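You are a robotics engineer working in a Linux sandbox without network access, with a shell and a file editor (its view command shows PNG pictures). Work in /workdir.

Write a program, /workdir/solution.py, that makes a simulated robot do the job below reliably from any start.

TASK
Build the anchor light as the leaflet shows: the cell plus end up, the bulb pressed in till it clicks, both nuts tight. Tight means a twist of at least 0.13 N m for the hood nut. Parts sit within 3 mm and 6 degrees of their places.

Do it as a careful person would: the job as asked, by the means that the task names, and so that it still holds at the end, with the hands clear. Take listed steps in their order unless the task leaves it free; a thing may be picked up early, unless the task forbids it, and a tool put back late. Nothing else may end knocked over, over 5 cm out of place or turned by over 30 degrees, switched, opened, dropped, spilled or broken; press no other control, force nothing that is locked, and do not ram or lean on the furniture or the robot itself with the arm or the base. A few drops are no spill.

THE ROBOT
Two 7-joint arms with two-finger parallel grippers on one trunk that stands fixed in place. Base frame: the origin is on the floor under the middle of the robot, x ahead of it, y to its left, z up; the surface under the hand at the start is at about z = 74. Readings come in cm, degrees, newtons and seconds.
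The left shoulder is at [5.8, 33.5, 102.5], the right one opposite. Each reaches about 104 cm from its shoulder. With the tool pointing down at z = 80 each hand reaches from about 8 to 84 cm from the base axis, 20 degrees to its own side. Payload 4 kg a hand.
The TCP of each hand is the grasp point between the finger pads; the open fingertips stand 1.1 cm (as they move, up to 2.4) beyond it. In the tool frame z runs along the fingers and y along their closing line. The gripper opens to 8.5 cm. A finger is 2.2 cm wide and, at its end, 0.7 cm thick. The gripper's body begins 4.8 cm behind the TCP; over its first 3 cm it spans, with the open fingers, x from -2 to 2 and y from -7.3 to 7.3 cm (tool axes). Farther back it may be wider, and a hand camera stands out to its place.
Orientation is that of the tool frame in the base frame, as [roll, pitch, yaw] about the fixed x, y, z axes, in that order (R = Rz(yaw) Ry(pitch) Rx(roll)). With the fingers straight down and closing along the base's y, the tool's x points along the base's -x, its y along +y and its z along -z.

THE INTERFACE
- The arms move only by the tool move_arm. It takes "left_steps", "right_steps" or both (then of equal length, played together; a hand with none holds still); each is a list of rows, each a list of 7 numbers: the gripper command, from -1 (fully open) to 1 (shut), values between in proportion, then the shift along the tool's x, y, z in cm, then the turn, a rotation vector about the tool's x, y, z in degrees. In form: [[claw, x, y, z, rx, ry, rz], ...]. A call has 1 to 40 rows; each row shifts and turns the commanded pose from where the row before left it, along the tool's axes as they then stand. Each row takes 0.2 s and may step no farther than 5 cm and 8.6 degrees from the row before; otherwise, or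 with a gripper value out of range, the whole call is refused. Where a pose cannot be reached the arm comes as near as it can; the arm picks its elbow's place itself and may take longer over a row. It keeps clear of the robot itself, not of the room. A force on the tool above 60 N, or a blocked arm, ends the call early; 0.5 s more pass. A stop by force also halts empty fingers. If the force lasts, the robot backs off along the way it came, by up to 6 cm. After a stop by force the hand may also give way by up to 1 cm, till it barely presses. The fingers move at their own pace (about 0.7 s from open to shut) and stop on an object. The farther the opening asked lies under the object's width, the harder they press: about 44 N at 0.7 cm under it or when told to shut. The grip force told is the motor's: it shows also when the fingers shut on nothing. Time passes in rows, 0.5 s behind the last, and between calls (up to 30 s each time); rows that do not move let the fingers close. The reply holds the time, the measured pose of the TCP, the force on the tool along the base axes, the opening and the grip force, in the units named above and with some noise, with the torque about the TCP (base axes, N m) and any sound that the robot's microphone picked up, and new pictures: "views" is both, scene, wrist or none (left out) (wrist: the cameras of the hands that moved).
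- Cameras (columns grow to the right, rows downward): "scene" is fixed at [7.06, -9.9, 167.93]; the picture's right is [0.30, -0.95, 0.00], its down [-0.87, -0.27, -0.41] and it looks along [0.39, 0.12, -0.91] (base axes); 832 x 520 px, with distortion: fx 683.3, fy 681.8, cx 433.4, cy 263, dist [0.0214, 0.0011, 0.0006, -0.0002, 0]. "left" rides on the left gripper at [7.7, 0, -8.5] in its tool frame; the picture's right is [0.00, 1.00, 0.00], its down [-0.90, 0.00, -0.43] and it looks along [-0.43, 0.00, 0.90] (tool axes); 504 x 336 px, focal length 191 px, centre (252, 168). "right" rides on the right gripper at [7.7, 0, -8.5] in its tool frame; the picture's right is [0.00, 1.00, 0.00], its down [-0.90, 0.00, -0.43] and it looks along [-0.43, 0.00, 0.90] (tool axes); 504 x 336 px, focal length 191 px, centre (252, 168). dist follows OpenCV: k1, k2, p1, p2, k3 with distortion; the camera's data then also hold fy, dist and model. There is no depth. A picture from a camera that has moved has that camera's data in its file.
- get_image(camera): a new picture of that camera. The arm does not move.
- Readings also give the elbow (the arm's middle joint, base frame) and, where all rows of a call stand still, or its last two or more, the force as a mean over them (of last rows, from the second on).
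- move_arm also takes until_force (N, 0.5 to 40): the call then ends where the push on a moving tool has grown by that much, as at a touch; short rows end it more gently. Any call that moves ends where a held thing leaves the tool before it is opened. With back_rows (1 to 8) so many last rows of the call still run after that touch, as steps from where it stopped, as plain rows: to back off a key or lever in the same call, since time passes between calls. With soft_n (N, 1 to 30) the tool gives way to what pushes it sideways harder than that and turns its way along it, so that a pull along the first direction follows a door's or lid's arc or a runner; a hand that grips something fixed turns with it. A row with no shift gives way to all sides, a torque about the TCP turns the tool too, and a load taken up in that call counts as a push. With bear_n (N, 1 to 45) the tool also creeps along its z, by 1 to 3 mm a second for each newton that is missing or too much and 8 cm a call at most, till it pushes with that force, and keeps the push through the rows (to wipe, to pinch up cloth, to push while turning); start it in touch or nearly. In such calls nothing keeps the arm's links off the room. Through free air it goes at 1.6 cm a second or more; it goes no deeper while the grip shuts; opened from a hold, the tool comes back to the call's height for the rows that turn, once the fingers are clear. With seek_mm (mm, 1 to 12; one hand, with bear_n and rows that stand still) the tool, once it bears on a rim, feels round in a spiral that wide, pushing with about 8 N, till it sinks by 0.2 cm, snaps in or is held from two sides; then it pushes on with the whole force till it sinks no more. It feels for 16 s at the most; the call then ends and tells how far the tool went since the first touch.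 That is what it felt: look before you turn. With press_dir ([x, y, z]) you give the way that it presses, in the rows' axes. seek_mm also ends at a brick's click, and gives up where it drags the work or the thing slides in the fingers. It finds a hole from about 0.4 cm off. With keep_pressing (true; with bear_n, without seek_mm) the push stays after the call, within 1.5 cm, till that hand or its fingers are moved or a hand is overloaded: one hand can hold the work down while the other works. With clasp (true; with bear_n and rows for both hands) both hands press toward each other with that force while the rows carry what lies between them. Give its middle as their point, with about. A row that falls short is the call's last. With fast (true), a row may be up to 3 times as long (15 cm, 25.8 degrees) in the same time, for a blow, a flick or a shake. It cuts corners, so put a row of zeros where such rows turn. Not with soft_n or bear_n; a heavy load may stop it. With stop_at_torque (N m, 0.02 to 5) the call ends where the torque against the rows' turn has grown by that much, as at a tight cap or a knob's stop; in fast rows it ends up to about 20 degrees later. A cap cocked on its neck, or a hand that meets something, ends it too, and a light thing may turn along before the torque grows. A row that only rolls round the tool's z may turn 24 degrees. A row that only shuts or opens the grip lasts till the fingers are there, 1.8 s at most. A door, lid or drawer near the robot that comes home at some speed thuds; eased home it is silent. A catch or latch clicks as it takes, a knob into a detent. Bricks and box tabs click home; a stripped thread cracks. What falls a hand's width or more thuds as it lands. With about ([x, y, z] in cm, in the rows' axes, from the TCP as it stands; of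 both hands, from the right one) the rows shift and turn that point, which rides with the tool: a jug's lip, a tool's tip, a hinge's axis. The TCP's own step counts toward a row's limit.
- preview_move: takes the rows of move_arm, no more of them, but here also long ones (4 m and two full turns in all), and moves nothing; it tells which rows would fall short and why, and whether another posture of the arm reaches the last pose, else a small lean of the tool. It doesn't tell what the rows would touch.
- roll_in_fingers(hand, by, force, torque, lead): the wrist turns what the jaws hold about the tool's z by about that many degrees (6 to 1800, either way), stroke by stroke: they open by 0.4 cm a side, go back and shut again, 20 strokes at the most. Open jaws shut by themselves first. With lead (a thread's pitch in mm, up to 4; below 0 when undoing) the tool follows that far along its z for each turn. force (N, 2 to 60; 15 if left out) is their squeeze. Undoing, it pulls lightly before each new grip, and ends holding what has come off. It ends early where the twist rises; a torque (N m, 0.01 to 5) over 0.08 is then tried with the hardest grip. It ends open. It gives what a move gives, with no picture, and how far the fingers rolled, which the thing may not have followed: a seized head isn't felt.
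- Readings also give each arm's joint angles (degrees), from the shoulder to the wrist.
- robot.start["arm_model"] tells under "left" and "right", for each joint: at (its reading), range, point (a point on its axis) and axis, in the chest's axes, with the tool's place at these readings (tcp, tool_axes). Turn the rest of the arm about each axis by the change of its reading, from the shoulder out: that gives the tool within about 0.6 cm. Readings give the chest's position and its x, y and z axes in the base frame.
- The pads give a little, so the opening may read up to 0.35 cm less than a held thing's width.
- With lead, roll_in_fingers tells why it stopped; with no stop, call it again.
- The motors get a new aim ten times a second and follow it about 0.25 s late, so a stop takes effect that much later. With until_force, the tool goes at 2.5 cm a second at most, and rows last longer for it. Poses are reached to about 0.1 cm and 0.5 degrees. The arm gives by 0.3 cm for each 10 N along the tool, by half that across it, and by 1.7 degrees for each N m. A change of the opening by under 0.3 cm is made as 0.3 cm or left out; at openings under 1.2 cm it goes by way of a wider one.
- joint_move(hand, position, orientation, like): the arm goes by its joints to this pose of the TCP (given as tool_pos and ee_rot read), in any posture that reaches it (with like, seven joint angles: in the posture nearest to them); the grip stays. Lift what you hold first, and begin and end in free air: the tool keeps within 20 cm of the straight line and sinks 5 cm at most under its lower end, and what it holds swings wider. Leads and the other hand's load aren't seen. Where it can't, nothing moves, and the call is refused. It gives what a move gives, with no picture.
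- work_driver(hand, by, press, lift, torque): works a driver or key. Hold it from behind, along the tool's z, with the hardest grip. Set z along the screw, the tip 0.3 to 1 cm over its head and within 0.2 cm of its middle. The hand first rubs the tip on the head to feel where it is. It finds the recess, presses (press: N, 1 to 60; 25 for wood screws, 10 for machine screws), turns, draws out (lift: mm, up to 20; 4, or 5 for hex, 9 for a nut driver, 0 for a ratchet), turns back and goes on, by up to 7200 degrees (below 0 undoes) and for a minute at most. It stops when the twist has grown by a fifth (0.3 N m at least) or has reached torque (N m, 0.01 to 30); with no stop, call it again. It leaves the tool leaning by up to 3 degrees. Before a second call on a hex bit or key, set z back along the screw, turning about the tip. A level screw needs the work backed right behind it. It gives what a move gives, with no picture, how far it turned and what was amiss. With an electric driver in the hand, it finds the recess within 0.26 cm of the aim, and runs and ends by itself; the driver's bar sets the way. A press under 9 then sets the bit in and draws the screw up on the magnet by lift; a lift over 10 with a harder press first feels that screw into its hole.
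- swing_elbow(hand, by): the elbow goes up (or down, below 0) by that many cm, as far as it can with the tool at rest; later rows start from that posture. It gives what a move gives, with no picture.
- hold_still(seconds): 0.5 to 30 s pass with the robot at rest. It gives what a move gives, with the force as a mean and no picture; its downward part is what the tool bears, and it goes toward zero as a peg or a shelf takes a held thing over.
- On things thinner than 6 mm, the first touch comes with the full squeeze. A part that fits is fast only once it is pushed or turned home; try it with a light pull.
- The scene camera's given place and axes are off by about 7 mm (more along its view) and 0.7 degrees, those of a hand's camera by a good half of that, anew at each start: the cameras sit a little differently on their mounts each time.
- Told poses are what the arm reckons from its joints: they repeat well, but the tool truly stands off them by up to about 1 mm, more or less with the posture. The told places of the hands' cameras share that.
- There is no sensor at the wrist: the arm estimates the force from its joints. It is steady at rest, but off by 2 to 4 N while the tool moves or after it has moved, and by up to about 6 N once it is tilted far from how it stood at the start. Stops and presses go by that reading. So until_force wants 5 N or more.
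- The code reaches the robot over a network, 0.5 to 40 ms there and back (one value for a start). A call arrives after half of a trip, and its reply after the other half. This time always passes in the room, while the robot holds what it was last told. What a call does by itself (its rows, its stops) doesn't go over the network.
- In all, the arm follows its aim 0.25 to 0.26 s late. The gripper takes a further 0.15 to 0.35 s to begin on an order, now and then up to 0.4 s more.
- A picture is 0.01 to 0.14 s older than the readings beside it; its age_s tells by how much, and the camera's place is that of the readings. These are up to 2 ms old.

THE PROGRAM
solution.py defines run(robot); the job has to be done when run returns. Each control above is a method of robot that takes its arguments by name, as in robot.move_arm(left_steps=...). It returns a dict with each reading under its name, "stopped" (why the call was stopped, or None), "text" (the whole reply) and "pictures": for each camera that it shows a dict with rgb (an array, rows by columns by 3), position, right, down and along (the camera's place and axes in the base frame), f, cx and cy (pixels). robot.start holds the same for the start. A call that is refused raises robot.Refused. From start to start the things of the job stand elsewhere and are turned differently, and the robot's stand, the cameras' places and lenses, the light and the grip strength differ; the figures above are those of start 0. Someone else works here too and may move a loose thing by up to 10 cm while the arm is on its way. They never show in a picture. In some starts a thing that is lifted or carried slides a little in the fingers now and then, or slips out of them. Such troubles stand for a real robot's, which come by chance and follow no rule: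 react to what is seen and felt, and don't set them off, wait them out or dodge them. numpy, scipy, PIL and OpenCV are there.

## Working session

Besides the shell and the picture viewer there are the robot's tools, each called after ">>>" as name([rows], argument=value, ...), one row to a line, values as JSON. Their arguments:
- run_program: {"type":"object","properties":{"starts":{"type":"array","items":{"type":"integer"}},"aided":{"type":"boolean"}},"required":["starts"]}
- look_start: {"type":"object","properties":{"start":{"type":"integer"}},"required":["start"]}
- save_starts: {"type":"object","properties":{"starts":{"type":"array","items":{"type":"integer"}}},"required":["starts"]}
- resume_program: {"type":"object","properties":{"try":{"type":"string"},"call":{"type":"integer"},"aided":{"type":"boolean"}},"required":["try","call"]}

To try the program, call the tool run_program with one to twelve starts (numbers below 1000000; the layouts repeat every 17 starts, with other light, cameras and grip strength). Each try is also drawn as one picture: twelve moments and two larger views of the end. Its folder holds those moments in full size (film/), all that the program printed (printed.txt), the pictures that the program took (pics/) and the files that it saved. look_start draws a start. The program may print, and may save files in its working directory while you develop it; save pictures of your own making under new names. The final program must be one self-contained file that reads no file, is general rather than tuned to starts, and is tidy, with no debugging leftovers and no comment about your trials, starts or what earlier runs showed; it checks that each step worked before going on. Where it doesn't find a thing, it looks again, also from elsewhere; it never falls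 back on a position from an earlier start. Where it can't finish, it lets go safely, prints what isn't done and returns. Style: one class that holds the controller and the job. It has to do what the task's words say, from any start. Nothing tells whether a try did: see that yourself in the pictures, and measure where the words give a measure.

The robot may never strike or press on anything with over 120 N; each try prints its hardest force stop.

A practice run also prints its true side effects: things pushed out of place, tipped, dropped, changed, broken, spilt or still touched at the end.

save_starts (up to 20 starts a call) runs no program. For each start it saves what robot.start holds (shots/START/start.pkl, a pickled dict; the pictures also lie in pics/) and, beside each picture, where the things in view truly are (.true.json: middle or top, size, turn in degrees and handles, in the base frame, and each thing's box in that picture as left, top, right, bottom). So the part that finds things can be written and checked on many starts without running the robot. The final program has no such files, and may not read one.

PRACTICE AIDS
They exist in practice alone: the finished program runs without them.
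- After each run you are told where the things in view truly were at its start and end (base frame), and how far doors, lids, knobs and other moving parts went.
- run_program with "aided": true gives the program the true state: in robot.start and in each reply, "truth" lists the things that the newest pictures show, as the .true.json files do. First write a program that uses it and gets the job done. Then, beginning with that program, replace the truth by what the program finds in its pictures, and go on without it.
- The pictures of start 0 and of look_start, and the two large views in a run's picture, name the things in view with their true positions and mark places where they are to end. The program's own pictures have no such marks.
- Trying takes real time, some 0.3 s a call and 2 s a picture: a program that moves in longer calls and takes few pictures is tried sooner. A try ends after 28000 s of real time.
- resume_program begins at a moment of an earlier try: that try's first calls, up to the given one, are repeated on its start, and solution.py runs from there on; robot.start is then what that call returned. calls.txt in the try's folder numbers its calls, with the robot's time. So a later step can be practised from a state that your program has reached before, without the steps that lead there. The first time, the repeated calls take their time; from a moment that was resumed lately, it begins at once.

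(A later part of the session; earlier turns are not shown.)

>>> run_program(starts=[138,139,140,141,142,143,144,145,146,147,148,149], aided=false)

```text
start 138: the program ran to its end; ended at 875 s after 386 calls; force stops 0; side effects: none; picture: runs/045_start138/film.png
truly, at the start (base frame, cm): blue cell middle [27.1, 0.5, 75.6], turned 90.0 degrees; lamp deck middle [32.6, -18.4, 76.9], turned -95.0 degrees; ribbed lens middle [57.0, -40.7, 77.1], turned 157.0 degrees; lamp hood middle [41.4, -41.7, 75.8], turned 50.0 degrees; yellow bulb middle [48.1, 12.8, 75.8], turned -173.0 degrees; hood nut middle [51.3, -21.8, 75.9], turned 178.0 degrees; hood nut middle [47.0, -18.9, 75.9], turned -151.0 degrees; anchor light leaflet middle [74.5, -8.8, 87.3], turned -88.0 degrees; anchor light base middle [46.5, -10.0, 82.4], turned -90.0 degrees; anchor light kit board middle [46.5, -10.0, 74.8], turned -90.0 degrees
truly, at the end (base frame, cm): lamp deck middle [46.7, -9.8, 81.9], turned -90.0 degrees; ribbed lens middle [46.7, -9.8, 85.2], turned -173.0 degrees; lamp hood middle [46.6, -9.8, 89.6], turned 89.0 degrees; yellow bulb middle [46.7, -9.8, 84.5], turned 171.0 degrees; hood nut middle [46.6, -13.9, 89.7], turned -23.0 degrees; hood nut middle [46.6, -5.7, 89.7], turned -53.0 degrees
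The anchor light is built.

start 139: the program ran to its end; ended at 818 s after 376 calls; force stops 0; side effects: none; picture: runs/045_start139/film.png
truly, at the start (base frame, cm): blue cell middle [30.9, 14.1, 77.9], turned 142.0 degrees; lamp deck middle [44.1, 17.8, 76.9], turned 50.0 degrees; ribbed lens middle [37.7, -19.3, 78.0], turned -168.0 degrees; lamp hood middle [30.2, 2.2, 76.7], turned -156.0 degrees; yellow bulb middle [28.0, 21.6, 75.8], turned 119.0 degrees; hood nut middle [56.0, -17.6, 75.9], turned 55.0 degrees; hood nut middle [31.4, -30.6, 75.0], turned -84.0 degrees; anchor light base middle [41.5, 0.0, 82.4], turned -90.0 degrees; anchor light kit board middle [41.5, 0.0, 74.8], turned -90.0 degrees; anchor light leaflet middle [69.4, -5.2, 87.3], turned -89.0 degrees
truly, at the end (base frame, cm): lamp deck middle [41.6, 0.0, 81.9], turned 89.0 degrees; ribbed lens middle [41.5, 0.0, 85.2], turned -159.0 degrees; lamp hood middle [41.5, 0.1, 89.6], turned -91.0 degrees; hood nut middle [41.5, -4.1, 89.7], turned 111.0 degrees; hood nut middle [41.6, 4.1, 89.7], turned -180.0 degrees
The anchor light is built.

start 140: the program ran to its end; ended at 998 s after 469 calls; force stops 0; side effects: none; picture: runs/045_start140/film.png
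truly, at the start (base frame, cm): blue cell middle [32.0, -7.0, 77.9], turned -24.0 degrees; lamp deck middle [48.4, 14.8, 76.9], turned -17.0 degrees; ribbed lens middle [57.7, 4.2, 78.0], turned -10.0 degrees; lamp hood middle [34.4, 7.6, 76.7], turned 106.0 degrees; yellow bulb middle [59.4, 21.1, 75.8], turned -78.0 degrees; hood nut middle [52.0, -15.5, 75.9], turned -31.0 degrees; hood nut middle [47.4, -19.1, 75.9], turned -77.0 degrees; anchor light leaflet middle [74.2, 10.6, 87.3], turned -93.0 degrees; anchor light base middle [46.5, 0.0, 82.4], turned -90.0 degrees; anchor light kit board middle [46.5, 0.0, 74.8], turned -90.0 degrees
truly, at the end (base frame, cm): lamp deck middle [46.3, 0.0, 81.9], turned -90.0 degrees; ribbed lens middle [46.4, 0.0, 85.2], turned -19.0 degrees; lamp hood middle [46.5, 0.0, 89.6], turned 90.0 degrees; hood nut middle [46.4, -4.1, 89.7], turned -24.0 degrees; hood nut middle [46.4, 4.1, 89.7], turned -156.0 degrees
Trouble: the left arm stopped: stopped in row 6 (left hand): the held thing left the tool; the commanded pose is now the measured one.
Trouble: the right arm stopped: stopped in row 5 (right hand): the held thing left the tool; the commanded pose is now the measured one.
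Trouble: the right arm stopped: stopped in row 8 (right hand): the held thing left the tool; the commanded pose is now the measured one.
Trouble: the right arm stopped: stopped in row 5 (right hand): the held thing left the tool; the commanded pose is now the measured one.
Trouble: the right arm stopped: stopped in row 6 (right hand): the held thing left the tool; the commanded pose is now the measured one.
The anchor light is built.

start 141: the program ran to its end; ended at 782 s after 341 calls; force stops 0; side effects: none; picture: runs/045_start141/film.png
truly, at the start (base frame, cm): blue cell middle [33.8, 15.3, 77.9], turned -174.0 degrees; lamp deck middle [30.2, 25.6, 76.6], turned 98.0 degrees; ribbed lens middle [37.0, -5.4, 78.0], turned 71.0 degrees; lamp hood middle [50.3, -8.6, 76.7], turned 103.0 degrees; yellow bulb middle [44.5, 32.5, 74.9], turned -61.0 degrees; hood nut middle [54.7, 11.8, 75.9], turned 15.0 degrees; hood nut middle [52.9, 2.9, 75.9], turned 119.0 degrees; anchor light base middle [46.5, 5.0, 82.4], turned -90.0 degrees; anchor light kit board middle [46.5, 5.0, 74.8], turned -90.0 degrees; anchor light leaflet middle [74.2, 11.2, 87.3], turned -86.0 degrees
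truly, at the end (base frame, cm): lamp deck middle [46.4, 5.0, 81.9], turned 89.0 degrees; ribbed lens middle [46.4, 5.0, 85.2], turned 70.0 degrees; lamp hood middle [46.4, 4.9, 89.6], turned 89.0 degrees; hood nut middle [46.5, 9.1, 89.7], turned -22.0 degrees; hood nut middle [46.4, 0.9, 89.7], turned 37.0 degrees
The anchor light is built.

start 142: the program ran to its end; ended at 791 s after 367 calls; force stops 0; side effects: none; picture: runs/045_start142/film.png
truly, at the start (base frame, cm): blue cell middle [52.7, 9.9, 77.9], turned -174.0 degrees; lamp deck middle [65.4, 8.9, 76.9], turned -79.0 degrees; ribbed lens middle [51.2, -35.9, 77.1], turned 24.0 degrees; lamp hood middle [38.3, -3.7, 76.7], turned -66.0 degrees; yellow bulb middle [39.8, 15.2, 75.8], turned -109.0 degrees; hood nut middle [57.8, -8.6, 75.9], turned 31.0 degrees; hood nut middle [56.1, -15.3, 75.9], turned 75.0 degrees; anchor light base middle [51.5, -5.0, 82.4], turned -90.0 degrees; anchor light kit board middle [51.5, -5.0, 74.8], turned -90.0 degrees
truly, at the end (base frame, cm): lamp deck middle [51.5, -4.9, 81.9], turned -91.0 degrees; ribbed lens middle [51.6, -4.9, 85.2], turned 54.0 degrees; lamp hood middle [51.5, -4.9, 89.6], turned -91.0 degrees; yellow bulb middle [51.5, -4.9, 84.5], turned 180.0 degrees; hood nut middle [51.6, -0.8, 89.7], turned -132.0 degrees; hood nut middle [51.5, -9.0, 89.7], turned 168.0 degrees
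Trouble: the nut has been moved.
The anchor light is built.

start 143: the program ran to its end; ended at 974 s after 459 calls; force stops 0; side effects: none; picture: runs/045_start143/film.png
truly, at the start (base frame, cm): blue cell middle [27.8, 6.7, 77.9], turned 111.0 degrees; lamp deck middle [49.0, 20.0, 76.9], turned 104.0 degrees; ribbed lens middle [30.1, -9.3, 78.0], turned -102.0 degrees; lamp hood middle [51.0, -13.4, 76.7], turned 127.0 degrees; yellow bulb middle [35.5, 27.2, 75.8], turned 152.0 degrees; hood nut middle [53.9, -3.6, 75.9], turned -172.0 degrees; hood nut middle [41.1, -8.9, 75.9], turned 111.0 degrees; anchor light leaflet middle [69.4, 6.1, 87.3], turned -94.0 degrees; anchor light base middle [41.5, 5.0, 82.4], turned -90.0 degrees; anchor light kit board middle [41.5, 5.0, 74.8], turned -90.0 degrees
truly, at the end (base frame, cm): lamp deck middle [41.5, 5.0, 81.9], turned 89.0 degrees; ribbed lens middle [41.5, 5.0, 85.2], turned -102.0 degrees; lamp hood middle [41.5, 5.0, 89.6], turned 89.0 degrees; hood nut middle [41.4, 1.0, 89.7], turned 113.0 degrees; hood nut middle [41.5, 9.2, 89.7], turned 125.0 degrees
Trouble: the right arm stopped: stopped in row 6 (right hand): the held thing left the tool; the commanded pose is now the measured one.
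Trouble: the right arm stopped: stopped in row 4 (right hand): the held thing left the tool; the commanded pose is now the measured one.
The anchor light is built.

start 144: the program ran to its end; ended at 756 s after 352 calls; force stops 0; side effects: none; picture: runs/045_start144/film.png
truly, at the start (base frame, cm): blue cell middle [35.6, 10.2, 77.9], turned -112.0 degrees; lamp deck middle [45.9, 14.5, 76.9], turned -175.0 degrees; ribbed lens middle [35.8, 1.4, 78.0], turned -105.0 degrees; lamp hood middle [54.9, -12.7, 76.7], turned -151.0 degrees; yellow bulb middle [47.7, 27.3, 74.9], turned 53.0 degrees; hood nut middle [42.5, -31.8, 75.0], turned -167.0 degrees; hood nut middle [41.5, -23.2, 75.9], turned -38.0 degrees; anchor light base middle [46.5, 0.0, 82.4], turned -90.0 degrees; anchor light kit board middle [46.5, 0.0, 74.8], turned -90.0 degrees; anchor light leaflet middle [73.8, 0.6, 87.3], turned -93.0 degrees
truly, at the end (base frame, cm): lamp deck middle [46.4, -0.1, 81.9], turned 90.0 degrees; ribbed lens middle [46.4, -0.1, 85.2], turned -105.0 degrees; lamp hood middle [46.4, -0.1, 89.6], turned -91.0 degrees; yellow bulb middle [46.4, -0.1, 84.5], turned 178.0 degrees; hood nut middle [46.5, 4.0, 89.7], turned -167.0 degrees; hood nut middle [46.4, -4.2, 89.7], turned 97.0 degrees
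The anchor light is built.

start 145: the program ran to its end; ended at 779 s after 345 calls; force stops 0; side effects: none; picture: runs/045_start145/film.png
truly, at the start (base frame, cm): blue cell middle [40.9, 18.5, 77.9], turned -179.0 degrees; lamp deck middle [64.1, 21.9, 76.9], turned 167.0 degrees; ribbed lens middle [43.8, -10.9, 78.0], turned 91.0 degrees; lamp hood middle [64.1, 7.5, 76.7], turned 39.0 degrees; yellow bulb middle [55.5, 28.1, 75.8], turned -62.0 degrees; hood nut middle [47.6, -27.8, 75.0], turned 25.0 degrees; hood nut middle [65.5, -3.1, 75.9], turned 136.0 degrees; anchor light base middle [51.5, 5.0, 82.4], turned -90.0 degrees; anchor light kit board middle [51.5, 5.0, 74.8], turned -90.0 degrees; anchor light leaflet middle [81.0, 5.0, 87.3], turned -90.0 degrees
truly, at the end (base frame, cm): lamp deck middle [51.6, 5.1, 81.9], turned 89.0 degrees; ribbed lens middle [51.6, 5.1, 85.2], turned 103.0 degrees; lamp hood middle [51.6, 5.0, 89.6], turned 89.0 degrees; hood nut middle [51.5, 0.9, 89.7], turned 12.0 degrees; hood nut middle [51.6, 9.1, 89.7], turned 157.0 degrees
The anchor light is built.

start 146: the program ran to its end; ended at 790 s after 348 calls; force stops 0; side effects: none; picture: runs/045_start146/film.png
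truly, at the start (base frame, cm): blue cell middle [41.1, 5.0, 77.9], turned -16.0 degrees; lamp deck middle [33.0, 10.1, 76.9], turned 106.0 degrees; ribbed lens middle [55.1, -15.4, 78.0], turned -78.0 degrees; lamp hood middle [41.7, -37.8, 75.8], turned 153.0 degrees; yellow bulb middle [43.6, 15.1, 75.8], turned -105.0 degrees; hood nut middle [57.7, -28.8, 75.9], turned 117.0 degrees; hood nut middle [61.0, 0.9, 75.9], turned -160.0 degrees; anchor light base middle [46.5, -5.0, 82.4], turned -90.0 degrees; anchor light kit board middle [46.5, -5.0, 74.8], turned -90.0 degrees; anchor light leaflet middle [75.5, -9.4, 87.3], turned -89.0 degrees
truly, at the end (base frame, cm): lamp deck middle [46.6, -4.9, 81.9], turned 89.0 degrees; ribbed lens middle [46.5, -4.9, 85.2], turned -59.0 degrees; lamp hood middle [46.5, -4.9, 89.6], turned 89.0 degrees; hood nut middle [46.5, -9.0, 89.7], turned -96.0 degrees; hood nut middle [46.6, -0.8, 89.7], turned 134.0 degrees
The anchor light is built.

start 147: the program ran to its end; ended at 807 s after 366 calls; force stops 0; side effects: none; picture: runs/045_start147/film.png
truly, at the start (base frame, cm): blue cell middle [21.6, 21.1, 75.6], turned -88.0 degrees; lamp deck middle [52.2, 21.0, 76.9], turned 161.0 degrees; ribbed lens middle [28.1, 12.7, 78.0], turned -89.0 degrees; lamp hood middle [53.5, -7.4, 76.7], turned -47.0 degrees; yellow bulb middle [39.0, 28.2, 75.8], turned 103.0 degrees; hood nut middle [38.9, -6.4, 75.9], turned 13.0 degrees; hood nut middle [28.1, 1.4, 75.9], turned 35.0 degrees; anchor light base middle [41.5, 10.0, 82.4], turned -90.0 degrees; anchor light kit board middle [41.5, 10.0, 74.8], turned -90.0 degrees; anchor light leaflet middle [71.0, 10.0, 87.3], turned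 -90.0 degrees
truly, at the end (base frame, cm): lamp deck middle [41.4, 9.9, 81.9], turned 89.0 degrees; ribbed lens middle [41.4, 10.0, 85.2], turned -100.0 degrees; lamp hood middle [41.5, 9.9, 89.6], turned -91.0 degrees; hood nut middle [41.5, 14.1, 89.7], turned 22.0 degrees; hood nut middle [41.4, 5.9, 89.7], turned -30.0 degrees
Trouble: the cell has been moved.
The anchor light is built.

start 148: the program ran to its end; ended at 778 s after 347 calls; force stops 0; side effects: none; picture: runs/045_start148/film.png
truly, at the start (base frame, cm): blue cell middle [35.8, 21.3, 77.9], turned 17.0 degrees; lamp deck middle [48.5, 19.0, 76.9], turned 57.0 degrees; ribbed lens middle [49.1, -4.7, 78.0], turned -88.0 degrees; lamp hood middle [32.2, 6.6, 76.7], turned -85.0 degrees; yellow bulb middle [31.3, 32.7, 74.9], turned 135.0 degrees; hood nut middle [53.6, 1.7, 75.9], turned -156.0 degrees; hood nut middle [33.9, -22.4, 75.0], turned 82.0 degrees; anchor light base middle [41.5, 5.0, 82.4], turned -90.0 degrees; anchor light kit board middle [41.5, 5.0, 74.8], turned -90.0 degrees; anchor light leaflet middle [69.2, 5.9, 87.3], turned -89.0 degrees
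truly, at the end (base frame, cm): lamp deck middle [41.3, 5.1, 81.9], turned 90.0 degrees; ribbed lens middle [41.4, 5.1, 85.2], turned -80.0 degrees; lamp hood middle [41.4, 5.0, 89.6], turned -91.0 degrees; hood nut middle [41.4, 9.1, 89.7], turned -164.0 degrees; hood nut middle [41.4, 0.9, 89.7], turned 5.0 degrees
The anchor light is built.

start 149: the program ran to its end; ended at 745 s after 336 calls; force stops 0; side effects: none; picture: runs/045_start149/film.png
truly, at the start (base frame, cm): blue cell middle [59.5, 20.7, 77.9], turned -23.0 degrees; lamp deck middle [47.1, 20.2, 76.9], turned 81.0 degrees; ribbed lens middle [37.2, -18.8, 78.0], turned -97.0 degrees; lamp hood middle [50.0, -11.4, 76.7], turned 29.0 degrees; yellow bulb middle [39.1, 35.1, 75.0], turned -56.0 degrees; hood nut middle [61.4, -2.3, 75.9], turned -176.0 degrees; hood nut middle [59.5, 5.1, 75.9], turned -79.0 degrees; anchor light base middle [46.5, 5.0, 82.4], turned -90.0 degrees; anchor light kit board middle [46.5, 5.0, 74.8], turned -90.0 degrees; anchor light leaflet middle [75.0, 8.3, 87.3], turned -89.0 degrees
truly, at the end (base frame, cm): lamp deck middle [46.6, 5.1, 81.9], turned 89.0 degrees; ribbed lens middle [46.6, 5.1, 85.2], turned -81.0 degrees; lamp hood middle [46.6, 5.0, 89.6], turned 89.0 degrees; hood nut middle [46.5, 1.0, 89.7], turned 148.0 degrees; hood nut middle [46.6, 9.2, 89.7], turned -83.0 degrees
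Trouble: the right arm stopped: stopped in row 5 (right hand): the held thing left the tool; the commanded pose is now the measured one.
The anchor light is built.
```

```bash
cd /workdir; cmp solution.py runs/045_start149/solution.py && echo "solution.py is the file that ran"; for k in "is built" "left the tool" "has been moved" "not in the fingers" "Stopping"; do echo "$k: $(cat runs/04[35]_start*/printed.txt | grep -c "$k") times in $(grep -l "$k" runs/04[35]_start*/printed.txt | wc -l) tries"; done; grep -nE "truth|open\(|pickle" solution.py; tail -3 solution.py
```

```text
solution.py is the file that ran
is built: 24 times in 24 tries
left the tool: 18 times in 10 tries
has been moved: 7 times in 7 tries
not in the fingers: 1 times in 1 tries
Stopping: 0 times in 0 tries

def run(robot):
    AnchorLightBuilder(robot).build()
```

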